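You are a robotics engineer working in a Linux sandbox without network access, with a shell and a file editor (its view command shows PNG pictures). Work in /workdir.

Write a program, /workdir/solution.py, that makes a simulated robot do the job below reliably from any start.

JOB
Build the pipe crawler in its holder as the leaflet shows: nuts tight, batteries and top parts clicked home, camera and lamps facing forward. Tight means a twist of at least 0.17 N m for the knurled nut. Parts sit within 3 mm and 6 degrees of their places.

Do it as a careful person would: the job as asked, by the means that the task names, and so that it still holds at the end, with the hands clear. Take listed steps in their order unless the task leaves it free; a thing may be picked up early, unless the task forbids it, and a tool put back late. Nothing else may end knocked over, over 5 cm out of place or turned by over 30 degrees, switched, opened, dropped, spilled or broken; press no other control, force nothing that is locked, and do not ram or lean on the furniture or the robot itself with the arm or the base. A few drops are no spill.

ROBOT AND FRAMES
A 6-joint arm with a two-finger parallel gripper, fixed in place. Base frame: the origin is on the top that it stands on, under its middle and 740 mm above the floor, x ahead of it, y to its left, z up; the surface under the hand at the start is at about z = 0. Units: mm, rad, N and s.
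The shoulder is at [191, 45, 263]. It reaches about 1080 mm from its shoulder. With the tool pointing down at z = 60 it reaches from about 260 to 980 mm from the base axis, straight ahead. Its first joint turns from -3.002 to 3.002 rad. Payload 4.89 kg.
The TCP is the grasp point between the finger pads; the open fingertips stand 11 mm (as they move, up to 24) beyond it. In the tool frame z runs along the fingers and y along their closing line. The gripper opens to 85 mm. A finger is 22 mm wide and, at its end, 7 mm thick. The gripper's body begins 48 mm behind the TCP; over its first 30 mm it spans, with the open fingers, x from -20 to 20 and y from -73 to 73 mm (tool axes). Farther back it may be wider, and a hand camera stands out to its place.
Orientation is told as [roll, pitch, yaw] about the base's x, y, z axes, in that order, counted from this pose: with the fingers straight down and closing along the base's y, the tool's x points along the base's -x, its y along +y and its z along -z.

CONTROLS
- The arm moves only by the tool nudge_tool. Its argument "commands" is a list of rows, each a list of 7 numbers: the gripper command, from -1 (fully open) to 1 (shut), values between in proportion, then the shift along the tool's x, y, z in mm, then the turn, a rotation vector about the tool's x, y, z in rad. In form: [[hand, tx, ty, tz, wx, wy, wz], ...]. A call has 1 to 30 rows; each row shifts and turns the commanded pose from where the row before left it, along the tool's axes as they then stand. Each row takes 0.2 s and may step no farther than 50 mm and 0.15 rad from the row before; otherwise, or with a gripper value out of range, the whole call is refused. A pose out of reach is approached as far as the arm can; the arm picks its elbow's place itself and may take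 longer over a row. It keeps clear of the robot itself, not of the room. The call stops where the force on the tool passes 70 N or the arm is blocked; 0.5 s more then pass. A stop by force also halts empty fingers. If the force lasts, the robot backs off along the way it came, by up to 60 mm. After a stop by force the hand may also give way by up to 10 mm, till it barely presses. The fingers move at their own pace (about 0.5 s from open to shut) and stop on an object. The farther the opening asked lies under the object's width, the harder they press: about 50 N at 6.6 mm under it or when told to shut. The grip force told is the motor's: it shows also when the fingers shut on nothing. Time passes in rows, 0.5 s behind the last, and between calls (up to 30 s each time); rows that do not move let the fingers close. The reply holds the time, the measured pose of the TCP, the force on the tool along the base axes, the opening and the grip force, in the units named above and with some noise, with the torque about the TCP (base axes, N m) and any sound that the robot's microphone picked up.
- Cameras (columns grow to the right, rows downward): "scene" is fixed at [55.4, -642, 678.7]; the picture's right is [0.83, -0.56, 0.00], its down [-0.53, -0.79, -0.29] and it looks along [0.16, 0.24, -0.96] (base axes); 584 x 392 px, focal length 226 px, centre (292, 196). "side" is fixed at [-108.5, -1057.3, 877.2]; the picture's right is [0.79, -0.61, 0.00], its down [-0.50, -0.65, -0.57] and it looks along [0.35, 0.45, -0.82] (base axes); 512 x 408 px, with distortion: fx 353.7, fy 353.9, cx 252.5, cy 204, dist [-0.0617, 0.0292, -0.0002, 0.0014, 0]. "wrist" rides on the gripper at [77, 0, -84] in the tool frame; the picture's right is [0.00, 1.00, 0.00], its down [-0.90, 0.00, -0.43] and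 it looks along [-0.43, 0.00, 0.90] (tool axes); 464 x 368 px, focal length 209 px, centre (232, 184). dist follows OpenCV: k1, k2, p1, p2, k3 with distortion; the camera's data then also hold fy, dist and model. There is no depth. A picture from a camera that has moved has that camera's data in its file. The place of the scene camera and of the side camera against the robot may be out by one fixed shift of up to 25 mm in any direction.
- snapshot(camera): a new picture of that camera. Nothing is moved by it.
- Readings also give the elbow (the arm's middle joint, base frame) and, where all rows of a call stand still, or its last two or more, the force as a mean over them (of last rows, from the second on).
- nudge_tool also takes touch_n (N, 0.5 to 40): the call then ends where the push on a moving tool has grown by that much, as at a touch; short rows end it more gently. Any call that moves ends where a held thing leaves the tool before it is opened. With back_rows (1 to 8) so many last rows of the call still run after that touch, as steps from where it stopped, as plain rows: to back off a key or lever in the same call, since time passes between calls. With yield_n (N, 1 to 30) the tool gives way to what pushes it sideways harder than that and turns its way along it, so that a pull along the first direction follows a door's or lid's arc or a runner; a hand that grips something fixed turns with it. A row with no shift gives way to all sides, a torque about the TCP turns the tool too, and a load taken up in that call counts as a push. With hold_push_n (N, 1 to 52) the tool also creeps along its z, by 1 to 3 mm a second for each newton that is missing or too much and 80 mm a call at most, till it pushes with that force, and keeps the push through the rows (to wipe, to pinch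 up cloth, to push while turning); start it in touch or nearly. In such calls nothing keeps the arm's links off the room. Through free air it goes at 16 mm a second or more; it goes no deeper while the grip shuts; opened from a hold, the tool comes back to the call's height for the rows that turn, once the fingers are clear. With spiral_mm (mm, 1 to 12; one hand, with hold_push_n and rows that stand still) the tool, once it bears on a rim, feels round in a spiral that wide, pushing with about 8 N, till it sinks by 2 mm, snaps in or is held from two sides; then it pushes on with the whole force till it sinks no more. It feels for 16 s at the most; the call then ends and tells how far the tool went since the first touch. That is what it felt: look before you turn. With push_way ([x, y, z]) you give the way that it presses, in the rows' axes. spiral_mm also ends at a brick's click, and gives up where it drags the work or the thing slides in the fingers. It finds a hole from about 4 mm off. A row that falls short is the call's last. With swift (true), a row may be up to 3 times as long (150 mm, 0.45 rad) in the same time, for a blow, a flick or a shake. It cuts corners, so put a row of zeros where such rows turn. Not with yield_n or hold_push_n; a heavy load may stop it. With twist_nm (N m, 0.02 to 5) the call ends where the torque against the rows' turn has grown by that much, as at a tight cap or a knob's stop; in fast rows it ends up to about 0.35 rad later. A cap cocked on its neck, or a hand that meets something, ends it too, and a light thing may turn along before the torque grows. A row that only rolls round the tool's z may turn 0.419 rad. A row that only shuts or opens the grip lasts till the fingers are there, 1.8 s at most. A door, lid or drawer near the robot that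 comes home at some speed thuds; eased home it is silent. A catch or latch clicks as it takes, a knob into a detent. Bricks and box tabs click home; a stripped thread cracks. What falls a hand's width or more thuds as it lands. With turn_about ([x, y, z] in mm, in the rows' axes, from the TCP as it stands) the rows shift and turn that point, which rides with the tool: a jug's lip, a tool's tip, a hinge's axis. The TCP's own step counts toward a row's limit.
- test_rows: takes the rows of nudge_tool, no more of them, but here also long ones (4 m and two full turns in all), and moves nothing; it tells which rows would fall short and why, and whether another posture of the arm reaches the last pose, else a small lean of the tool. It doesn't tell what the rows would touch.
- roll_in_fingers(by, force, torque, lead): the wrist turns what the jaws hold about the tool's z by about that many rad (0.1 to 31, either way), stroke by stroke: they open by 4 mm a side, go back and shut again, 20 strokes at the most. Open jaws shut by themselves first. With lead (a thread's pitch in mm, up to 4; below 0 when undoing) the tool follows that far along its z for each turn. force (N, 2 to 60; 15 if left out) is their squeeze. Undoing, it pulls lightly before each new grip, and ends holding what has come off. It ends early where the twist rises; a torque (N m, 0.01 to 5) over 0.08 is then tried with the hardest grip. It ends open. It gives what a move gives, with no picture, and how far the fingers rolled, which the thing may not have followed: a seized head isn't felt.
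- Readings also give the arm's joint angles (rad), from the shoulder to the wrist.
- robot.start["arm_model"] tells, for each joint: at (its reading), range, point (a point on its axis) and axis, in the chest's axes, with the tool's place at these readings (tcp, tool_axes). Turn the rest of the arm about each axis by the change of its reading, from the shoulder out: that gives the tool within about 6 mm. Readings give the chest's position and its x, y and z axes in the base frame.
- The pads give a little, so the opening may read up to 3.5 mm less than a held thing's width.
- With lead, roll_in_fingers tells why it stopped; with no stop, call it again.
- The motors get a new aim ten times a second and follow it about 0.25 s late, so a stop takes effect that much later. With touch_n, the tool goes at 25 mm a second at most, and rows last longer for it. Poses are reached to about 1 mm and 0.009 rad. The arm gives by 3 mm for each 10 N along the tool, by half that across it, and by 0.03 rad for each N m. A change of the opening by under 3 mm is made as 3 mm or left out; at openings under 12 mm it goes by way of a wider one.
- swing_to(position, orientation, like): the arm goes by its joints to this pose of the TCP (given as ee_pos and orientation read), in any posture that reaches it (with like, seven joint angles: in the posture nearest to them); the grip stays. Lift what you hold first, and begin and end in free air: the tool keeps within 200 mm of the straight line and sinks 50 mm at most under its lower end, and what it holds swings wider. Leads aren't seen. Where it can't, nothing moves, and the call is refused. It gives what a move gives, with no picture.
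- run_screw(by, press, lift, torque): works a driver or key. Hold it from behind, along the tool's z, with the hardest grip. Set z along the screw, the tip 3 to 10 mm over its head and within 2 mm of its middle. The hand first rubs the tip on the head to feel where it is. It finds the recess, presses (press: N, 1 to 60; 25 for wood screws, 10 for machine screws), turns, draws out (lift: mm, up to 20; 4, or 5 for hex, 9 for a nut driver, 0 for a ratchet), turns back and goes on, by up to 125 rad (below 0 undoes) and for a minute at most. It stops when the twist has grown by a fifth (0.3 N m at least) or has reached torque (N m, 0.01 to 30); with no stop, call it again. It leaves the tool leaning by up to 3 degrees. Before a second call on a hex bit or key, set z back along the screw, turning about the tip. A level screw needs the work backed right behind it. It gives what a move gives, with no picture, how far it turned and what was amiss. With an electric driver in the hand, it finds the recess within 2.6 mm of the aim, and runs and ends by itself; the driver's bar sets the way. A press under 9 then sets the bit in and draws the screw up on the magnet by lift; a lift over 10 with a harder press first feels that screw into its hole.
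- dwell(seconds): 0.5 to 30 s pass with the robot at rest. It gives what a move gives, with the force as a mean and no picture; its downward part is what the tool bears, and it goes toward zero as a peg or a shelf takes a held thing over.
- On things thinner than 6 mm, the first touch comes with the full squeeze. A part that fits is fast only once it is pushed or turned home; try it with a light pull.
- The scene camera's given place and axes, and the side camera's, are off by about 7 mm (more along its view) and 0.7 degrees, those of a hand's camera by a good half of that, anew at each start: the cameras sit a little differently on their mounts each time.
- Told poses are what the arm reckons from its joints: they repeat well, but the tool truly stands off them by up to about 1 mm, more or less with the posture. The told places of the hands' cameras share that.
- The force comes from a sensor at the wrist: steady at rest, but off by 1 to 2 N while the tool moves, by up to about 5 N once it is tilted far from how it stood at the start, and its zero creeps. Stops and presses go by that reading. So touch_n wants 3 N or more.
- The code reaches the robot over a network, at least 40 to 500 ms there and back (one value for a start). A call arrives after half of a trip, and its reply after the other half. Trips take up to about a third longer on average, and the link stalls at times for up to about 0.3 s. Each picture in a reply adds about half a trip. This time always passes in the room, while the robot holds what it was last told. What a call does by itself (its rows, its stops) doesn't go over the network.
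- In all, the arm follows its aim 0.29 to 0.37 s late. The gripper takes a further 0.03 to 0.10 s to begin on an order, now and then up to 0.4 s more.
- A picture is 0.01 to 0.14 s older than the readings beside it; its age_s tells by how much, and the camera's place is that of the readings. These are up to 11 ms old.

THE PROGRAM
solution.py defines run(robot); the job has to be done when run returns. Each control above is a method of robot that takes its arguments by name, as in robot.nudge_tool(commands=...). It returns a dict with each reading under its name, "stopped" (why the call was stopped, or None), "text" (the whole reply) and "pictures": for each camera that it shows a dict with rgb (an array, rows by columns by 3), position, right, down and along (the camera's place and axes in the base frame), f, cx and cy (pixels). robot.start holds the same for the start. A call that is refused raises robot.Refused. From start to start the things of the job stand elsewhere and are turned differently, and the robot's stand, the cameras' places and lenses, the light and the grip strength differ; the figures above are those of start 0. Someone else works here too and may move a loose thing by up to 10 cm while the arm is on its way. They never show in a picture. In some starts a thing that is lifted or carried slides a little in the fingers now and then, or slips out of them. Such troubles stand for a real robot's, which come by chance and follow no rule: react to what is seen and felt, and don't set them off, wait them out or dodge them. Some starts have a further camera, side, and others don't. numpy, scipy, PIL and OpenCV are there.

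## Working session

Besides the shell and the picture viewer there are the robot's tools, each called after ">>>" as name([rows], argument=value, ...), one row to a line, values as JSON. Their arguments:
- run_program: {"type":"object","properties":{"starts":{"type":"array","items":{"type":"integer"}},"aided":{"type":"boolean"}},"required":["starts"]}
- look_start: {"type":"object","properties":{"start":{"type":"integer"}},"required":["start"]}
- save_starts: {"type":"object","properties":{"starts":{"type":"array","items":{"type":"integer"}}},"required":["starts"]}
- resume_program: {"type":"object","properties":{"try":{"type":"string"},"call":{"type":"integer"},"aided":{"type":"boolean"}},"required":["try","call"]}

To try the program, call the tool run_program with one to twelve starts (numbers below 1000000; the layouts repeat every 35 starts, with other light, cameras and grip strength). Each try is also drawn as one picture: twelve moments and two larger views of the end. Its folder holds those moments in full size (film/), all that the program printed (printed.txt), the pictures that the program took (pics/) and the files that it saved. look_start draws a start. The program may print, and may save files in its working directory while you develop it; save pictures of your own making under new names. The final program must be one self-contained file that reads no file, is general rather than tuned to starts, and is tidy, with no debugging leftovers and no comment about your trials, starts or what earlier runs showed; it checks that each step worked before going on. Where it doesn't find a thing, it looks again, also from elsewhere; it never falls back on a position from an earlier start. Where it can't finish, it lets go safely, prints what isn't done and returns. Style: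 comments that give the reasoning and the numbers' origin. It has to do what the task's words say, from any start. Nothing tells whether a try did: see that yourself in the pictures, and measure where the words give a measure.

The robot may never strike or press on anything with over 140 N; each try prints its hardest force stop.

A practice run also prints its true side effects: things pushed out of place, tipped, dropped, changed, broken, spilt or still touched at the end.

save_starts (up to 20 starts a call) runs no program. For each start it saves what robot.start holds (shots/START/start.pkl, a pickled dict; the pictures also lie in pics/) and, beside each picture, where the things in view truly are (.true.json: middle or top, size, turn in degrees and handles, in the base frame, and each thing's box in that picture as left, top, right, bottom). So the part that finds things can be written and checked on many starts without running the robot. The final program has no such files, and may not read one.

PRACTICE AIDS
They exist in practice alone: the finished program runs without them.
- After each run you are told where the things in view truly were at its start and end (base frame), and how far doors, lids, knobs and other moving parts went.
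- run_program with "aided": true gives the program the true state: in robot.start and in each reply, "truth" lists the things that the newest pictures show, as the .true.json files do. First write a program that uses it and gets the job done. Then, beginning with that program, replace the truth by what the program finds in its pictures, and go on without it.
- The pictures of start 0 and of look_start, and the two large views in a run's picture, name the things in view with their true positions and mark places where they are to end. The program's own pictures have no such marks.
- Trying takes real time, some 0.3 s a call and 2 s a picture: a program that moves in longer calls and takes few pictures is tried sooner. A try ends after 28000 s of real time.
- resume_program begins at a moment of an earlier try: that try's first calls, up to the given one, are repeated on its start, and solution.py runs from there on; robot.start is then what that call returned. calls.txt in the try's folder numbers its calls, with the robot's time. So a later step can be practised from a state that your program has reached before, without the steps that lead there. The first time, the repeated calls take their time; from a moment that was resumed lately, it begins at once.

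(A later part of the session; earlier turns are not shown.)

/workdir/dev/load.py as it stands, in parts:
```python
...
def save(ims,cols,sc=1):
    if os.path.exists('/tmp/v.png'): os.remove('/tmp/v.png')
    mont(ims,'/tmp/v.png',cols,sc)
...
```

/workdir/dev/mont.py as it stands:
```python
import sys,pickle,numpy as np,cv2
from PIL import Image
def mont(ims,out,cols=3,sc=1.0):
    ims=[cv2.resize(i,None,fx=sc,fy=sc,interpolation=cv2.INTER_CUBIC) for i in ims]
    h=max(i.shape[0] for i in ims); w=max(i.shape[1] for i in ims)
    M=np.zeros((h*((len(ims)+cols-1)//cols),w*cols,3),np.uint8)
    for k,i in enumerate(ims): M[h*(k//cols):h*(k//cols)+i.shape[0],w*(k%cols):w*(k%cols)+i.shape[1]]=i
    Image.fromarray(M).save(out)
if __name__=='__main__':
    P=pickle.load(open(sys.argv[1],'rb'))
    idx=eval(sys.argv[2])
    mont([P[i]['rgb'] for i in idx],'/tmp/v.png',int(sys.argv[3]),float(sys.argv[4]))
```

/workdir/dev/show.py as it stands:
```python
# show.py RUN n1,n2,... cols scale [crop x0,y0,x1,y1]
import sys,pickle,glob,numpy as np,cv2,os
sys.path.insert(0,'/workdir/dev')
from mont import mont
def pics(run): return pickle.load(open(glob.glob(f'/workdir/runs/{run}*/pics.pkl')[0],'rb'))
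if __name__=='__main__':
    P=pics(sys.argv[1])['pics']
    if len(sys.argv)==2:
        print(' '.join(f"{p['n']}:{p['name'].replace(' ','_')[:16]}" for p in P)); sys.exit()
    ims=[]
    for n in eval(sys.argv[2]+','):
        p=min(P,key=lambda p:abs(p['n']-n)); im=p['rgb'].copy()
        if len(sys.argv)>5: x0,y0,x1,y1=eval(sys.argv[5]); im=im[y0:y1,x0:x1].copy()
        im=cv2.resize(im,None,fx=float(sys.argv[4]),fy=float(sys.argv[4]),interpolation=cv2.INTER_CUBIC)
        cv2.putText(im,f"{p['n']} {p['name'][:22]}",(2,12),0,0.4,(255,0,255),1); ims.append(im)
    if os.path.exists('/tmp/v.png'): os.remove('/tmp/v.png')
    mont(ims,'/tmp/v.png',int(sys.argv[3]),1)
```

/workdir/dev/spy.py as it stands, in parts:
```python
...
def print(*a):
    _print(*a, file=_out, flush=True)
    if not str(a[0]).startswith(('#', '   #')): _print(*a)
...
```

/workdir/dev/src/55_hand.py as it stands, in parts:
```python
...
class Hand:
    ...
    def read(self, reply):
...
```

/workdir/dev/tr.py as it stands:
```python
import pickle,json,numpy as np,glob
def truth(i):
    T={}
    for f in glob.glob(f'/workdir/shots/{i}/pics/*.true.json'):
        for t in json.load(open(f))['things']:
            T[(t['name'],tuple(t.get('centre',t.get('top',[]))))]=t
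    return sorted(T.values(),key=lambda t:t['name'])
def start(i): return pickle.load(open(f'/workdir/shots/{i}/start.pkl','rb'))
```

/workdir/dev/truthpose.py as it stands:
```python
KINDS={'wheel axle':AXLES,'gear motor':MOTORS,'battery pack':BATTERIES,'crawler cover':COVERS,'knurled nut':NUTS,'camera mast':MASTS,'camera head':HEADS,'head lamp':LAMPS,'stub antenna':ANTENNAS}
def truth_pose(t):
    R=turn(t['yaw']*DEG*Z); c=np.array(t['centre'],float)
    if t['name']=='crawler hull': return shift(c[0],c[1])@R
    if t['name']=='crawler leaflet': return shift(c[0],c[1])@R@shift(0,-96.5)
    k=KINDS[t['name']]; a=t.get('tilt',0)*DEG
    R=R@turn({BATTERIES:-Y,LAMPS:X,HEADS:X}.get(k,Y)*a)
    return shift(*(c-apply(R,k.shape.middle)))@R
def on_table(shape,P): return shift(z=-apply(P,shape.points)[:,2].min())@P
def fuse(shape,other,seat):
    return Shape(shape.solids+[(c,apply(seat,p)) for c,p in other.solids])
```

>>> run_program(starts=[374,375,376,377,378,379,380,381], aided=true)

```text
start 374: the program ran to its end; ended at 1797 s after 525 calls; force stops 1, the hardest at 70 N; side effects: none; picture: runs/028_start374/film.png
truly, at the start (base frame, mm): wheel axle middle [404.0, -153.0, 33.0], turned 172.0 degrees; wheel axle middle [346.0, -484.0, 33.0], turned 69.0 degrees; gear motor middle [402.0, -14.0, 19.0], turned 155.0 degrees; crawler cover middle [906.0, -584.0, 18.0], turned -106.0 degrees; battery pack middle [715.0, -339.0, 12.0], turned -116.0 degrees; knurled nut middle [766.0, -435.0, 8.0], turned -153.0 degrees; battery pack middle [239.0, -315.0, 12.0], turned 143.0 degrees; knurled nut middle [408.0, -381.0, 8.0], turned -82.0 degrees; camera mast middle [669.0, -777.0, 12.0], turned 28.0 degrees; camera head middle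 [546.0, -549.0, 16.0], turned -104.0 degrees; head lamp middle [465.0, -414.0, 10.0], turned -84.0 degrees; head lamp middle [588.0, -437.0, 10.0], turned 173.0 degrees; stub antenna middle [564.0, -721.0, 8.0], turned -56.0 degrees; crawler leaflet middle [683.0, -56.0, 133.0], turned -51.0 degrees; crawler hull middle [559.0, -318.0, 52.0], turned -45.0 degrees
truly, at the end (base frame, mm): wheel axle middle [503.0, -261.0, 38.0], turned -45.0 degrees; wheel axle middle [614.0, -375.0, 38.0], turned 133.0 degrees; gear motor middle [558.0, -318.0, 46.0], turned 134.0 degrees; crawler cover middle [560.0, -318.0, 61.0], turned -46.0 degrees; battery pack middle [533.0, -291.0, 47.0], turned 134.0 degrees; knurled nut middle [600.0, -361.0, 78.0], turned -140.0 degrees; battery pack middle [584.0, -344.0, 47.0], turned 134.0 degrees; knurled nut middle [517.0, -275.0, 78.0], turned -83.0 degrees; camera mast middle [560.0, -318.0, 95.0], turned 44.0 degrees; camera head middle [562.0, -320.0, 131.0], turned -46.0 degrees; head lamp middle [638.0, -375.0, 85.0], turned -45.0 degrees; head lamp middle [615.0, -398.0, 85.0], turned -46.0 degrees; stub antenna middle [494.0, -251.0, 99.0], turned -44.0 degrees; crawler hull middle [558.0, -318.0, 52.0], turned -46.0 degrees; crawler leaflet middle [683.0, -56.0, 133.0], turned -51.0 degrees
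wheel axle: the fingers missed it
camera mast: it does not go in
the crawler is built
cpu 146 pics 115

start 375: the program ran to its end; ended at 2267 s after 632 calls; force stops 0; side effects: none; picture: runs/028_start375/film.png
truly, at the start (base frame, mm): wheel axle middle [443.0, -333.0, 33.0], turned 91.0 degrees; wheel axle middle [365.0, -204.0, 33.0], turned 99.0 degrees; gear motor middle [489.0, -137.0, 19.0], turned -53.0 degrees; crawler cover middle [897.0, -200.0, 18.0], turned 152.0 degrees; battery pack middle [730.0, -194.0, 12.0], turned -1.0 degrees; knurled nut middle [882.0, -505.0, 8.0], turned -179.0 degrees; battery pack middle [464.0, -1.0, 12.0], turned -7.0 degrees; knurled nut middle [799.0, -565.0, 8.0], turned 61.0 degrees; camera mast middle [826.0, -447.0, 12.0], turned 116.0 degrees; camera head middle [674.0, -666.0, 16.0], turned -178.0 degrees; head lamp middle [737.0, -533.0, 10.0], turned -94.0 degrees; head lamp middle [942.0, -540.0, 10.0], turned 59.0 degrees; stub antenna middle [690.0, -394.0, 8.0], turned 141.0 degrees; crawler hull middle [629.0, -247.0, 52.0], turned -45.0 degrees; crawler leaflet middle [699.0, 92.0, 133.0], turned -47.0 degrees
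truly, at the end (base frame, mm): wheel axle middle [571.0, -193.0, 38.0], turned 136.0 degrees; wheel axle middle [685.0, -303.0, 38.0], turned 136.0 degrees; gear motor middle [629.0, -248.0, 46.0], turned -45.0 degrees; crawler cover middle [627.0, -247.0, 61.0], turned -45.0 degrees; battery pack middle [602.0, -221.0, 47.0], turned -45.0 degrees; knurled nut middle [671.0, -289.0, 78.0], turned 87.0 degrees; battery pack middle [655.0, -273.0, 46.0], turned 135.0 degrees; knurled nut middle [586.0, -205.0, 78.0], turned 86.0 degrees; camera mast middle [627.0, -247.0, 95.0], turned -45.0 degrees; camera head middle [629.0, -249.0, 131.0], turned -45.0 degrees; head lamp middle [684.0, -326.0, 85.0], turned -45.0 degrees; head lamp middle [707.0, -304.0, 85.0], turned -45.0 degrees; stub antenna middle [561.0, -181.0, 99.0], turned -45.0 degrees; crawler hull middle [629.0, -247.0, 52.0], turned -45.0 degrees; crawler leaflet middle [699.0, 92.0, 133.0], turned -47.0 degrees
gear motor: it does not go in
battery pack: something is in the way
head lamp: it is not in its seat
the crawler is built
cpu 505 pics 157

start 376: the program ran to its end; ended at 2043 s after 636 calls; force stops 0; side effects: none; picture: runs/028_start376/film.png
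truly, at the start (base frame, mm): wheel axle middle [428.0, -161.0, 33.0], turned -38.0 degrees; wheel axle middle [503.0, -436.0, 33.0], turned 95.0 degrees; gear motor middle [519.0, -84.0, 19.0], turned 72.0 degrees; crawler cover middle [913.0, -346.0, 18.0], turned -65.0 degrees; battery pack middle [320.0, -297.0, 12.0], turned 48.0 degrees; knurled nut middle [711.0, -239.0, 8.0], turned -97.0 degrees; battery pack middle [455.0, -336.0, 12.0], turned 91.0 degrees; knurled nut middle [698.0, -420.0, 8.0], turned 56.0 degrees; camera mast middle [556.0, -612.0, 12.0], turned 52.0 degrees; camera head middle [622.0, -140.0, 16.0], turned 131.0 degrees; head lamp middle [781.0, -266.0, 10.0], turned -146.0 degrees; head lamp middle [766.0, -455.0, 10.0], turned 103.0 degrees; stub antenna middle [590.0, -495.0, 8.0], turned 87.0 degrees; crawler leaflet middle [710.0, 42.0, 133.0], turned -44.0 degrees; crawler hull middle [594.0, -283.0, 52.0], turned -45.0 degrees; sanding block middle [431.0, 375.0, 15.0], turned -33.0 degrees
truly, at the end (base frame, mm): wheel axle middle [538.0, -227.0, 38.0], turned -46.0 degrees; wheel axle middle [649.0, -339.0, 38.0], turned 134.0 degrees; gear motor middle [594.0, -283.0, 46.0], turned 134.0 degrees; crawler cover middle [594.0, -281.0, 61.0], turned -46.0 degrees; battery pack middle [620.0, -309.0, 46.0], turned -48.0 degrees; knurled nut middle [552.0, -239.0, 78.0], turned -124.0 degrees; battery pack middle [568.0, -256.0, 46.0], turned -46.0 degrees; knurled nut middle [636.0, -326.0, 78.0], turned 38.0 degrees; camera mast middle [594.0, -281.0, 95.0], turned -46.0 degrees; camera head middle [596.0, -283.0, 131.0], turned -45.0 degrees; head lamp middle [672.0, -339.0, 85.0], turned -46.0 degrees; head lamp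 middle [649.0, -361.0, 85.0], turned -46.0 degrees; stub antenna middle [528.0, -214.0, 99.0], turned -45.0 degrees; crawler hull middle [594.0, -283.0, 52.0], turned -46.0 degrees; crawler leaflet middle [710.0, 42.0, 133.0], turned -44.0 degrees
wheel axle: it slipped from the grip
wheel axle: something is in the way
battery pack: it has stuck short of its seat
cover: the fingers missed it
cover: it slipped from the grip
cover: it slipped from the grip
cover: no look bears out where it is
cover: no look bears out where it is
cover: no look bears out where it is
camera mast: it does not go in
antenna: it slipped from the grip
the crawler is built
cpu 259 pics 162

start 377: the program ran to its end; ended at 1669 s after 495 calls; force stops 0; side effects: none; picture: runs/028_start377/film.png
truly, at the start (base frame, mm): wheel axle middle [484.0, -34.0, 33.0], turned -125.0 degrees; wheel axle middle [632.0, -65.0, 33.0], turned -109.0 degrees; gear motor middle [489.0, 113.0, 19.0], turned -50.0 degrees; crawler cover middle [926.0, -321.0, 18.0], turned -37.0 degrees; battery pack middle [711.0, -132.0, 12.0], turned -61.0 degrees; knurled nut middle [853.0, -545.0, 8.0], turned -49.0 degrees; battery pack middle [802.0, -177.0, 12.0], turned -73.0 degrees; knurled nut middle [962.0, -459.0, 8.0], turned -129.0 degrees; camera mast middle [763.0, -536.0, 12.0], turned -174.0 degrees; camera head middle [517.0, -350.0, 16.0], turned 44.0 degrees; head lamp middle [613.0, -484.0, 10.0], turned -25.0 degrees; head lamp middle [877.0, -445.0, 10.0], turned 168.0 degrees; stub antenna middle [705.0, -409.0, 8.0], turned 147.0 degrees; crawler leaflet middle [767.0, 65.0, 133.0], turned -43.0 degrees; crawler hull middle [629.0, -247.0, 52.0], turned -45.0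 degrees
truly, at the end (base frame, mm): wheel axle middle [687.0, -303.0, 38.0], turned 136.0 degrees; wheel axle middle [573.0, -192.0, 38.0], turned -44.0 degrees; gear motor middle [629.0, -247.0, 46.0], turned -44.0 degrees; crawler cover middle [629.0, -247.0, 61.0], turned -45.0 degrees; battery pack middle [603.0, -222.0, 46.0], turned -44.0 degrees; knurled nut middle [587.0, -206.0, 78.0], turned -140.0 degrees; battery pack middle [656.0, -273.0, 46.0], turned -44.0 degrees; knurled nut middle [673.0, -289.0, 78.0], turned -154.0 degrees; camera mast middle [629.0, -247.0, 95.0], turned -45.0 degrees; camera head middle [631.0, -249.0, 131.0], turned -45.0 degrees; head lamp middle [686.0, -326.0, 85.0], turned -45.0 degrees; head lamp middle [708.0, -303.0, 85.0], turned -45.0 degrees; stub antenna middle [562.0, -180.0, 99.0], turned -45.0 degrees; crawler hull middle [630.0, -247.0, 52.0], turned -44.0 degrees; crawler leaflet middle [767.0, 65.0, 133.0], turned -43.0 degrees
wheel axle: something is in the way
camera mast: it does not go in
head lamp: it does not go in
head lamp: it does not go in
the crawler is built
cpu 150 pics 111

start 378: the program ran to its end; ended at 1969 s after 542 calls; force stops 0; side effects: none; picture: runs/028_start378/film.png
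truly, at the start (base frame, mm): wheel axle middle [483.0, -410.0, 33.0], turned 105.0 degrees; wheel axle middle [318.0, -22.0, 33.0], turned 84.0 degrees; gear motor middle [564.0, -118.0, 19.0], turned 123.0 degrees; crawler cover middle [759.0, -160.0, 18.0], turned 45.0 degrees; battery pack middle [464.0, -118.0, 12.0], turned -114.0 degrees; knurled nut middle [636.0, -418.0, 8.0], turned -78.0 degrees; battery pack middle [462.0, -29.0, 12.0], turned 21.0 degrees; knurled nut middle [679.0, -447.0, 8.0], turned 120.0 degrees; camera mast middle [657.0, -520.0, 12.0], turned 108.0 degrees; camera head middle [800.0, -453.0, 16.0], turned 81.0 degrees; head lamp middle [572.0, -517.0, 10.0], turned 35.0 degrees; head lamp middle [607.0, -473.0, 10.0], turned 80.0 degrees; stub antenna middle [621.0, -632.0, 8.0], turned -162.0 degrees; crawler leaflet middle [552.0, 133.0, 133.0], turned -48.0 degrees; crawler hull middle [559.0, -247.0, 52.0], turned -45.0 degrees
truly, at the end (base frame, mm): wheel axle middle [502.0, -192.0, 38.0], turned 136.0 degrees; wheel axle middle [615.0, -302.0, 38.0], turned -44.0 degrees; gear motor middle [558.0, -248.0, 46.0], turned -44.0 degrees; crawler cover middle [558.0, -247.0, 61.0], turned -44.0 degrees; battery pack middle [532.0, -222.0, 46.0], turned 136.0 degrees; knurled nut middle [516.0, -206.0, 78.0], turned -52.0 degrees; battery pack middle [585.0, -273.0, 46.0], turned -44.0 degrees; knurled nut middle [602.0, -289.0, 78.0], turned 134.0 degrees; camera mast middle [558.0, -247.0, 95.0], turned -44.0 degrees; camera head middle [559.0, -249.0, 131.0], turned -44.0 degrees; head lamp middle [638.0, -302.0, 85.0], turned -44.0 degrees; head lamp middle [616.0, -325.0, 85.0], turned -44.0 degrees; stub antenna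 middle [490.0, -182.0, 99.0], turned -44.0 degrees; crawler hull middle [559.0, -248.0, 52.0], turned -44.0 degrees; crawler leaflet middle [552.0, 133.0, 133.0], turned -48.0 degrees
wheel axle: it has stuck short of its seat
wheel axle: it slipped from the grip
gear motor: it does not go in
battery pack: it has stuck short of its seat
battery pack: something is in the way over its seat
battery pack: it does not go in
the crawler is built
cpu 146 pics 123

start 379: the program ran to its end; ended at 1809 s after 531 calls; force stops 0; side effects: none; picture: runs/028_start379/film.png
truly, at the start (base frame, mm): wheel axle middle [351.0, 60.0, 33.0], turned 66.0 degrees; wheel axle middle [312.0, -264.0, 33.0], turned 175.0 degrees; gear motor middle [503.0, -90.0, 19.0], turned -160.0 degrees; crawler cover middle [799.0, -204.0, 18.0], turned -106.0 degrees; battery pack middle [494.0, -361.0, 12.0], turned -96.0 degrees; knurled nut middle [639.0, -382.0, 8.0], turned -146.0 degrees; battery pack middle [598.0, -125.0, 12.0], turned -105.0 degrees; knurled nut middle [658.0, -437.0, 8.0], turned -173.0 degrees; camera mast middle [650.0, -708.0, 12.0], turned -129.0 degrees; camera head middle [765.0, -527.0, 16.0], turned 56.0 degrees; head lamp middle [813.0, -392.0, 10.0], turned 104.0 degrees; head lamp middle [840.0, -627.0, 10.0], turned 66.0 degrees; stub antenna middle [885.0, -414.0, 8.0], turned 109.0 degrees; crawler hull middle [559.0, -247.0, 52.0], turned -45.0 degrees; crawler leaflet middle [629.0, 98.0, 133.0], turned -42.0 degrees
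truly, at the end (base frame, mm): wheel axle middle [615.0, -304.0, 38.0], turned -45.0 degrees; wheel axle middle [503.0, -192.0, 38.0], turned 136.0 degrees; gear motor middle [559.0, -248.0, 46.0], turned -45.0 degrees; crawler cover middle [560.0, -248.0, 61.0], turned -45.0 degrees; battery pack middle [585.0, -274.0, 46.0], turned -45.0 degrees; knurled nut middle [517.0, -205.0, 78.0], turned 150.0 degrees; battery pack middle [533.0, -222.0, 46.0], turned -45.0 degrees; knurled nut middle [601.0, -290.0, 78.0], turned 171.0 degrees; camera mast middle [560.0, -248.0, 95.0], turned -45.0 degrees; camera head middle [562.0, -250.0, 131.0], turned -45.0 degrees; head lamp middle [616.0, -327.0, 85.0], turned -45.0 degrees; head lamp middle [639.0, -305.0, 85.0], turned -45.0 degrees; stub antenna middle [494.0, -181.0, 99.0], turned -135.0 degrees; crawler hull middle [559.0, -248.0, 52.0], turned -45.0 degrees; crawler leaflet middle [629.0, 98.0, 133.0], turned -42.0 degrees
gear motor: it does not go in
battery pack: it does not go in
battery pack: it does not go in
cover: it slipped from the grip
the crawler is built
cpu 132 pics 121

start 380: the program ran to its end; ended at 1613 s after 459 calls; force stops 0; side effects: none; picture: runs/028_start380/film.png
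truly, at the start (base frame, mm): wheel axle middle [486.0, -220.0, 33.0], turned 52.0 degrees; wheel axle middle [349.0, -23.0, 33.0], turned -6.0 degrees; gear motor middle [442.0, -123.0, 19.0], turned -173.0 degrees; crawler cover middle [850.0, -218.0, 18.0], turned -43.0 degrees; battery pack middle [520.0, 55.0, 12.0], turned -140.0 degrees; knurled nut middle [909.0, -430.0, 8.0], turned 70.0 degrees; battery pack middle [460.0, -331.0, 12.0], turned -5.0 degrees; knurled nut middle [809.0, -486.0, 8.0], turned 132.0 degrees; camera mast middle [704.0, -435.0, 12.0], turned 73.0 degrees; camera head middle [961.0, -380.0, 16.0], turned 136.0 degrees; head lamp middle [751.0, -579.0, 10.0], turned -112.0 degrees; head lamp middle [724.0, -636.0, 10.0], turned -104.0 degrees; stub antenna middle [556.0, -370.0, 8.0], turned 37.0 degrees; crawler leaflet middle [674.0, 121.0, 133.0], turned -50.0 degrees; sanding block middle [467.0, 410.0, 15.0], turned -33.0 degrees
truly, at the end (base frame, mm): wheel axle middle [575.0, -190.0, 38.0], turned 135.0 degrees; wheel axle middle [685.0, -302.0, 38.0], turned -45.0 degrees; gear motor middle [629.0, -247.0, 46.0], turned -44.0 degrees; crawler cover middle [630.0, -246.0, 61.0], turned -45.0 degrees; battery pack middle [656.0, -273.0, 46.0], turned 135.0 degrees; knurled nut middle [672.0, -289.0, 78.0], turned 40.0 degrees; battery pack middle [603.0, -220.0, 46.0], turned -45.0 degrees; knurled nut middle [587.0, -204.0, 78.0], turned 129.0 degrees; camera mast middle [630.0, -246.0, 95.0], turned -45.0 degrees; camera head middle [632.0, -248.0, 131.0], turned -45.0 degrees; head lamp middle [687.0, -325.0, 85.0], turned -45.0 degrees; head lamp middle [709.0, -303.0, 85.0], turned -45.0 degrees; stub antenna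 middle [563.0, -180.0, 99.0], turned -135.0 degrees; crawler hull middle [629.0, -247.0, 52.0], turned -45.0 degrees; crawler leaflet middle [674.0, 121.0, 133.0], turned -50.0 degrees
battery pack: it does not go in
camera head: it does not go in
the crawler is built
cpu 139 pics 101

start 381: the program ran to its end; ended at 1894 s after 575 calls; force stops 0; side effects: none; picture: runs/028_start381/film.png
truly, at the start (base frame, mm): wheel axle middle [445.0, -331.0, 33.0], turned 45.0 degrees; wheel axle middle [149.0, -325.0, 33.0], turned -59.0 degrees; gear motor middle [348.0, -296.0, 19.0], turned -30.0 degrees; crawler cover middle [782.0, -516.0, 18.0], turned 77.0 degrees; battery pack middle [602.0, -467.0, 12.0], turned 60.0 degrees; knurled nut middle [498.0, -668.0, 8.0], turned -25.0 degrees; battery pack middle [249.0, -578.0, 12.0], turned 143.0 degrees; knurled nut middle [548.0, -425.0, 8.0], turned 83.0 degrees; camera mast middle [390.0, -572.0, 12.0], turned 86.0 degrees; camera head middle [355.0, -511.0, 17.0], turned -57.0 degrees; head lamp middle [444.0, -871.0, 10.0], turned -158.0 degrees; head lamp middle [713.0, -690.0, 10.0], turned -135.0 degrees; stub antenna middle [553.0, -755.0, 8.0], turned 175.0 degrees; crawler hull middle [417.0, -459.0, 52.0], turned -45.0 degrees
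truly, at the end (base frame, mm): wheel axle middle [361.0, -405.0, 38.0], turned 135.0 degrees; wheel axle middle [473.0, -516.0, 38.0], turned -45.0 degrees; gear motor middle [418.0, -460.0, 46.0], turned -45.0 degrees; crawler cover middle [418.0, -459.0, 61.0], turned -45.0 degrees; battery pack middle [444.0, -486.0, 46.0], turned -45.0 degrees; knurled nut middle [460.0, -502.0, 78.0], turned -95.0 degrees; battery pack middle [391.0, -434.0, 47.0], turned 135.0 degrees; knurled nut middle [375.0, -418.0, 78.0], turned 43.0 degrees; camera mast middle [418.0, -459.0, 95.0], turned -135.0 degrees; camera head middle [419.0, -461.0, 131.0], turned -46.0 degrees; head lamp middle [497.0, -516.0, 85.0], turned -45.0 degrees; head lamp middle [474.0, -539.0, 85.0], turned -46.0 degrees; stub antenna middle [351.0, -392.0, 99.0], turned -45.0 degrees; crawler hull middle [418.0, -460.0, 52.0], turned -45.0 degrees; crawler leaflet middle [502.0, -148.0, 133.0], turned -44.0 degrees
battery pack: it slipped from the grip
battery pack: it does not go in
camera mast: it slipped from the grip
camera mast: it does not go in
camera head: it slipped from the grip
head lamp: it does not go in
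head lamp: it does not go in
the crawler is built
cpu 217 pics 136
```

```bash
cd /workdir; cat /tmp/a.txt /tmp/b.txt; grep -n -B6 -A3 "70 N\|passed\|force on the tool" runs/028_start374/log.txt | cut -c1-220 | head -40; grep -c "leant\|blocked" runs/028_*/log.txt; grep -h verdict runs/028_*/log.txt | cut -c22-
```

```text
22 FAIL antenna r=1035 az -0.44 x-az=-76 in hull frame [398. 118.   9.] gap 40
1 of 330
0 of 327
92-   #222 nudg {hold_p: 52} d=[-0.3  2.6  6.1] F=[-8.4, 9.0, 51.1] gap=36.0 
93-#231 t=659 in_seat battery pack 2 0.72 True [-0.8 -1.2  3.1] [2.5 1.4 1. ] err [ 0.2 -1.2 -5.4] 4deg tilt 0/4 z 51 !! 
94-#231 t=659 check_seat battery pack True 
95-   #234 clasp gap 36.5 lean 0 force 63.2
96-#234 t=671 take seat LODGED gap 36.5 of 35.8  r 628  
97-   #235 nudg {touch_: 4} d=[0.5 0.1 1.4] F=[1.0, -0.2, 0.3] gap=36.5 stopped in row 3: TOUCH
98:   #236 nudg {hold_p: 50, spiral: 3} d=[ 0.3  1.1 -3.1] F=[-0.5, -0.9, 0.3] gap=36.0 went: [0.1, 1.0, -4.4] | heard: snap | stops so far: 1, the hardest at 70 N | stopped in row 5: the force on the tool passed its lim
99-#240 t=686 locate cover [0.82, 0.82] True err [ 0.3  0.6 -0.9] 1deg tilt 0/0 z 18 
100-#244 t=703 rake 
101-#248 t=711 name_parts 
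--
108-#267 t=764 locate cover [0.83, 0.83] True err [ 1.1  0.5 -0.7] 0deg tilt 0/0 z 18 
109-#TIP cover -3
110-   #269 clasp gap 57.9 lean 3 force 62.6
111-#270 t=775 take seat  gap 57.9 of 58  r 627  
112-#272 t=778 measure_crawler [ 0. -0.  0.] [-0. -0.  0.] 
113-#272 t=778 carry  err [0.8 0.6 3.3] 2deg tilt 0/2 z 143 
114:   #274 nudg {touch_: 4} d=[-0.  -0.5  6.9] F=[0.0, -0.3, -0.7] gap=57.9 stops so far: 1, the hardest at 70 N | stopped in row 30: TOUCH
115:   #275 nudg {hold_p: 10} d=[ 0.1 -0.5  3.9] F=[0.5, -0.3, 8.9] gap=57.9 stops so far: 1, the hardest at 70 N
116:   #277 nudg {hold_p: 12, spiral: 3} d=[ 2.3 -0.9  2.2] F=[-10.8, 2.2, 8.6] gap=57.9 went: [2.1, -0.8, -1.5] | stops so far: 1, the hardest at 70 N
117-#284 t=820 in_seat cover 2 0.87 True [ 1.5  1.3 -0.1] [-0.3  0.2  0.1] err [-0.7  0.2 -0.6] 0deg tilt 0/0 z 62 
118-#284 t=820 check_seat cover True 
119-#286 t=825 locate knurled nut [0.81, 0.81] True err [ 0.7  0.4 -0.8] 0deg tilt 0/0 z 8 
120-#TIP knurled nut -8
121-   #288 clasp gap 24.8 lean 8 force 62.7
122-#289 t=833 take seat  gap 24.8 of 25.4  r 516  
123-#291 t=836 measure_crawler [1.7 1.7 0.1] [-0.  -0.   0.1] 
124-#291 t=836 carry  err [0.3 0.4 0.9] -8deg tilt 0/8 z 164 
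125:   #293 nudg {touch_: 4} d=[-0.3 -0.7 11.7] F=[0.0, -0.1, 0.2] gap=24.8 stops so far: 1, the hardest at 70 N | stopped in row 9: TOUCH
126:   #294 nudg {hold_p: 8, spiral: 3} d=[-2.5  0.3  6.3] F=[0.0, -0.2, 0.4] gap=24.3 went: [-2.2, 1.2, -5.3] | stops so far: 1, the hardest at 70 N | stopped in row 5: SANK
127:   #295 roll {by: 31, force: 15, torque: 0.25, lead: 1.0} d=[-2.9 -0.3  3.3] F=[0.3, 0.2, -0.5] gap=36.8 stops so far: 1, the hardest at 70 N | fingers rolled: 17.279 | strokes: 7
128:   #296 roll {by: 31, force: 15, torque: 0.25, lead: 1.0} d=[-3.4 -0.2  0.5] F=[0.8, 0.1, -0.4] gap=34.7 stops so far: 1, the hardest at 70 N | fingers rolled: 18.85 | strokes: 7
129:   #297 roll {by: 31, force: 15, torque: 0.25, lead: 1.0} d=[-3.4 -0.1 -0. ] F=[0.5, -0.2, -0.4] gap=34.7 stops so far: 1, the hardest at 70 N | fingers rolled: 1.431 | strokes: 3 | stopped: the twist at the wrist ro
130-#303 t=1012 in_seat knurled nut 2 0.93 True [-2.2  2.4 -0.8] [-0.1  0.6 -0.5] err [3.5 2.  1.6] 0deg tilt 0/0 z 78 !! 
131-#303 t=1012 check_seat knurled nut True 
132-#305 t=1018 locate knurled nut [0.8, 0.81] True err [1.4 0.8 0.1] 0deg tilt 0/0 z 8 
133-#TIP knurled nut -8
134-   #307 clasp gap 23.2 lean 8 force 62.8
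135-#308 t=1027 take seat  gap 23.2 of 25.4  r 830  
136-#310 t=1029 measure_crawler [-0.2 -0.6 -0. ] [0.  0.  1.7] 
runs/028_start374/log.txt:0
runs/028_start375/log.txt:0
runs/028_start376/log.txt:0
runs/028_start377/log.txt:0
runs/028_start378/log.txt:0
runs/028_start379/log.txt:0
runs/028_start380/log.txt:0
runs/028_start381/log.txt:0
 hull z 52.0 axle 0.2/0.0/0/1 axle 1.1/0.0/0/1 motor 0.0/0.5/0/0 pack 0.8/1.4/0/0 pack 0.7/1.4/0/0 cover 2.0/-0.4/0/0 nut 0.7/-1.6/0/0 nut 0.4/-1.6/0/0 mast 2.0/-0.7/0/0 head 2.3/-1.0/1/0 antenna 1.4/-0.8/0/2 lamp 1.8/-0.8/0/0 lamp 2.0/-0.8/0/1
 hull z 52.0 axle 2.8/0.0/0/1 axle 0.2/0.0/0/1 motor 1.0/0.5/0/0 pack 0.9/1.4/0/0 pack 0.2/0.4/0/0 cover 2.0/-0.4/0/0 nut 0.7/-1.6/0/0 nut 0.6/-1.6/0/0 mast 2.0/-0.7/0/0 head 1.7/-1.0/0/0 antenna 1.6/-0.8/0/0 lamp 1.6/-0.8/0/0 lamp 1.3/-0.8/0/0
 hull z 52.0 axle 1.4/0.0/0/0 axle 0.8/0.0/0/0 motor 0.0/0.5/0/0 pack 0.5/0.4/0/0 pack 0.7/0.4/0/2 cover 2.0/-0.4/0/0 nut 0.9/-1.6/0/0 nut 0.4/-1.6/0/0 mast 2.0/-0.7/0/0 head 1.8/-1.0/0/1 antenna 1.6/-0.8/0/1 lamp 2.2/-0.8/0/0 lamp 2.0/-0.8/0/0
 hull z 52.0 axle 0.2/0.0/0/0 axle 1.1/0.0/0/0 motor 1.0/0.5/0/0 pack 0.8/0.4/0/0 pack 0.7/0.4/0/0 cover 1.0/-0.4/0/1 nut 0.7/-1.6/0/0 nut 0.4/-1.6/0/0 mast 1.0/-0.7/0/1 head 0.8/-1.0/0/1 antenna 1.7/-0.8/0/1 lamp 2.1/-0.8/0/1 lamp 2.3/-0.8/0/1
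 hull z 52.0 axle 1.1/0.0/0/0 axle 1.2/0.0/0/0 motor 1.0/0.5/0/0 pack 0.5/0.4/0/0 pack 0.9/0.4/0/0 cover 1.4/-0.4/0/0 nut 0.4/-1.6/0/0 nut 0.7/-1.6/0/0 mast 1.4/-0.7/0/0 head 1.9/-1.0/1/0 antenna 1.6/-0.8/0/0 lamp 1.5/-0.8/0/0 lamp 1.7/-0.8/0/0
 hull z 52.0 axle 0.2/0.0/0/1 axle 0.2/0.0/0/0 motor 0.0/0.5/0/0 pack 0.2/0.4/0/0 pack 0.2/0.4/0/0 cover 1.0/-0.4/0/0 nut 0.7/-1.6/0/0 nut 0.6/-1.6/0/0 mast 1.0/-0.7/0/0 head 1.3/-1.0/1/0 antenna 1.6/-0.8/0/0 lamp 0.5/-0.8/0/0 lamp 0.9/-0.8/0/0
 hull z 52.0 axle 2.2/0.0/0/0 axle 0.9/0.0/0/0 motor 0.0/0.5/0/1 pack 0.9/0.4/0/0 pack 0.9/0.4/0/0 cover 1.4/-0.4/0/0 nut 0.7/-1.6/0/0 nut 0.7/-1.6/0/0 mast 1.4/-0.7/0/0 head 1.5/-1.0/0/0 antenna 0.7/-0.8/0/0 lamp 1.9/-0.8/0/0 lamp 1.0/-0.8/0/0
 hull z 52.0 axle 1.4/0.0/0/0 axle 0.9/0.0/0/0 motor 0.0/0.5/0/0 pack 0.9/1.4/0/0 pack 0.2/0.4/0/0 cover 1.0/-0.4/0/0 nut 0.7/-1.6/0/0 nut 0.6/-1.6/0/0 mast 1.0/-0.7/0/0 head 1.0/-1.0/0/1 antenna 1.6/-0.8/0/0 lamp 0.6/-0.8/0/1 lamp 0.6/-0.8/0/0
```

```bash
cd /workdir; awk '/cover: the fingers missed/{f=1} f' runs/028_start376/log.txt | grep -v "name_parts\|clasp gap" | cut -c1-170 | head -48
```

```text
cover: the fingers missed it
#230 t=615 recover 
#241 t=640 study cover [ 903. -330.   57.] [0.8, 0.82] err [-1.8  1.  -0.8] 1deg tilt 0/0 z 18 cpu 7
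#241 t=640 find cover err [-1.8  1.  -0.8] 1deg tilt 0/0 z 18 [ 911. -345.   17.] cpu 11
#243 t=650 locate cover [0.78, 0.78] True err [-1.6  1.3 -0.7] 1deg tilt 1/0 z 18 
#246 t=660 take move  gap 58.1 of 58  r 919  
   #247 nudg {} d=[ 351.8 -365.3  110.3] F=[0.1, 0.4, -0.4] gap=30.0 stopped in row 17: the held thing left the tool
cover: it slipped from the grip
#249 t=668 recover 
#259 t=690 study cover [ 336. -352.   57.] [0.85, 0.85] err [-1.   0.7 -0.8] 0deg tilt 0/0 z 18 cpu 6
#259 t=690 find cover err [-1.   0.7 -0.8] 0deg tilt 0/0 z 18 [ 347. -370.   17.] cpu 10
#261 t=698 locate cover [0.83, 0.83] True err [-1.3  0.6 -0.8] 1deg tilt 0/0 z 18 
   #264 nudg {} d=[ 346.7 -370.6  113.1] F=[-0.1, 0.9, -0.9] gap=21.5 stopped in row 7: the held thing left the tool
cover: it slipped from the grip
#266 t=711 recover 
#276 t=733 study cover [ 360. -329.   57.] [0.68, 0.8] at [ 363. -331.   18.] up [-0.    0.01 -1.  ] cpu 6
#276 t=733 find cover at [ 363. -331.   18.] up [-0.    0.01 -1.  ] [ 363. -331.   18.] cpu 10
#278 t=742 locate cover [0.75, 0.57] True at [ 359. -330.   18.] up [ 0.01  0.   -1.  ] 
#281 t=753 take move  gap 58.1 of 58  r 445  
#283 t=757 carry  err [0.6 0.2 3.8] 180deg tilt 90/90 z 176 !! 
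#289 t=772 locate cover [0.78, 0.84] True err [ 6.2 -3.3 -0.4] 1deg tilt 90/90 z 110 !! 
#291 t=779 locate cover [0.61, 0.69] True err [-1.3  0.3 -0.4] 179deg tilt 89/90 z 110 
#293 t=785 locate cover [0.76, 0.82] True err [ 6.3 -3.5 -0.4] 1deg tilt 90/90 z 110 !! 
#295 t=791 locate cover [0.62, 0.7] True err [-1.3  0.3 -0.3] 180deg tilt 90/90 z 110 
#297 t=798 locate cover [0.76, 0.82] True err [ 6.1 -3.2 -0.4] 180deg tilt 90/90 z 110 !! 
#299 t=804 locate cover [0.63, 0.7] True err [-1.2  0.3 -0.3] 180deg tilt 90/90 z 110 
#301 t=811 locate cover [0.77, 0.82] True err [ 6.5 -3.2 -0.4] 1deg tilt 90/90 z 110 !! 
#303 t=817 locate cover [0.62, 0.7] True err [-1.2  0.4 -0.3] 180deg tilt 90/90 z 110 
cover: no look bears out where it is
#305 t=824 locate cover [0.77, 0.83] True err [ 6.4 -3.3 -0.4] 180deg tilt 90/90 z 110 !! 
#307 t=830 locate cover [0.62, 0.7] True err [-1.3  0.4 -0.3] 180deg tilt 90/90 z 110 
#309 t=837 locate cover [0.77, 0.82] True err [ 6.2 -3.2 -0.4] 180deg tilt 90/90 z 110 !! 
#311 t=843 locate cover [0.62, 0.71] True err [-1.1  0.2 -0.4] 180deg tilt 90/90 z 110 
#313 t=850 locate cover [0.77, 0.82] True err [ 6.2 -3.3 -0.4] 1deg tilt 90/90 z 110 !! 
#315 t=856 locate cover [0.62, 0.69] True err [-1.2  0.2 -0.4] 180deg tilt 90/90 z 110 
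#317 t=863 locate cover [0.76, 0.82] True err [ 6.1 -3.3 -0.4] 1deg tilt 90/90 z 110 !! 
#319 t=870 locate cover [0.61, 0.7] True err [-1.3  0.2 -0.3] 180deg tilt 90/90 z 110 
cover: no look bears out where it is
#321 t=876 locate cover [0.77, 0.82] True err [ 6.1 -3.3 -0.4] 1deg tilt 90/90 z 110 !! 
#323 t=882 locate cover [0.62, 0.7] True err [-1.3  0.3 -0.3] 180deg tilt 90/90 z 110 
#325 t=889 locate cover [0.78, 0.83] True err [ 6.2 -3.3 -0.4] 180deg tilt 90/90 z 110 !! 
#327 t=895 locate cover [0.63, 0.7] True err [-1.3  0.4 -0.4] 180deg tilt 90/90 z 110 
#329 t=902 locate cover [0.77, 0.83] True err [ 6.  -3.4 -0.4] 180deg tilt 90/90 z 110 !! 
#331 t=908 locate cover [0.62, 0.69] True err [-1.2  0.1 -0.4] 180deg tilt 90/90 z 110 
#333 t=914 locate cover [0.77, 0.82] True err [ 6.1 -3.2 -0.5] 180deg tilt 90/90 z 110 !! 
#335 t=920 locate cover [0.62, 0.69] True err [-1.1  0.2 -0.4] 180deg tilt 90/90 z 110 
cover: no look bears out where it is
#337 t=927 locate cover [0.82, 0.83] True err [ 0.1  0.2 -0.5] 179deg tilt 90/90 z 110 
```

```bash
cd /workdir; python3 - <<'EOF'
import re,glob
n=0
for f in sorted(glob.glob('runs/0[12]*/log.txt')):
    if int(f.split('/')[1][:3])<16 or 'start376' in f: continue
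    prev=''
    for l in open(f):
        m=re.search(r'locate (.*) \[([\d.]+), ([\d.]+)\] (\w+) (.*)',l)
        if m:
            n+=1; a,b=float(m[2]),float(m[3])
            if b>a+0.035 and a>0.45: print(f.split('/')[1],m[1],a,b,m[5][:60],'| after',prev)
        if l.startswith('#') and ' t=' in l: prev=l.split()[2]
print(n)
EOF
cd dev; ./py <<'EOF'
exec(open('load.py').read())
D=pickle.load(open('/workdir/runs/028_start376/pics.pkl','rb'))
ps=[p for p in D['pics'] if p['n'] in (289,291,337)]
save([p['rgb'] for p in ps],3,1)
EOF
```

```text
016_start193 head lamp 0.68 0.76 err [ 0.1  0.2 -0. ] 0deg tilt 90/90 z 10  | after measure_crawler
017_start203 head lamp 0.57 0.62 err [-1.8 -3.4  2. ] 90deg tilt 90/90 z 10 !!  | after carry
018_start212 gear motor 0.51 0.69 err [-0.1 -1.9 -0.6] 0deg tilt 0/0 z 19  | after in_seat
018_start214 head lamp 0.64 0.72 err [ 1.  -0.4 -0.1] 0deg tilt 90/90 z 10  | after carry
019_start221 head lamp 0.62 0.78 at [ 681. -551.   10.] up [-0.  1. -0.]  | after RESULT
019_start222 battery pack 0.72 0.76 err [ 0.7 -0.8  0.1] 1deg tilt 90/90 z 12  | after RESULT
019_start223 head lamp 0.55 0.74 err [ 0.5  1.6 -0.1] 180deg tilt 90/90 z 10  | after find
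024_start328 battery pack 0.54 0.64 err [-0.9 -0.7  0. ] 0deg tilt 90/90 z 12  | after carry
024_start328 head lamp 0.62 0.68 err [ 0.1 -1.1 -0.1] 0deg tilt 90/90 z 10  | after carry
024_start336 head lamp 0.47 0.74 err [ 0.6  0.9 -0. ] 0deg tilt 90/90 z 10  | after carry
024_start337 cover 0.75 0.83 err [-0.4  0.7 -0.8] 0deg tilt 0/0 z 18  | after find
026_start339 battery pack 0.72 0.79 err [-0.2 -1.7 -0.1] 120deg tilt 90/90 z 18  | after carry
026_start339 cover 0.61 0.78 err [-0.1 -1.7 -0.7] 0deg tilt 0/0 z 18  | after find
026_start341 battery pack 0.64 0.71 err [-0.5 -0.8 -0.1] 119deg tilt 90/90 z 18  | after carry
026_start344 battery pack 0.53 0.65 err [-0.6 -0.1 -0. ] 1deg tilt 90/90 z 12  | after carry
028_start375 head lamp 0.64 0.71 err [-0.7 -0.7 -0.2] 2deg tilt 0/0 z 14  | after carry
1889
```

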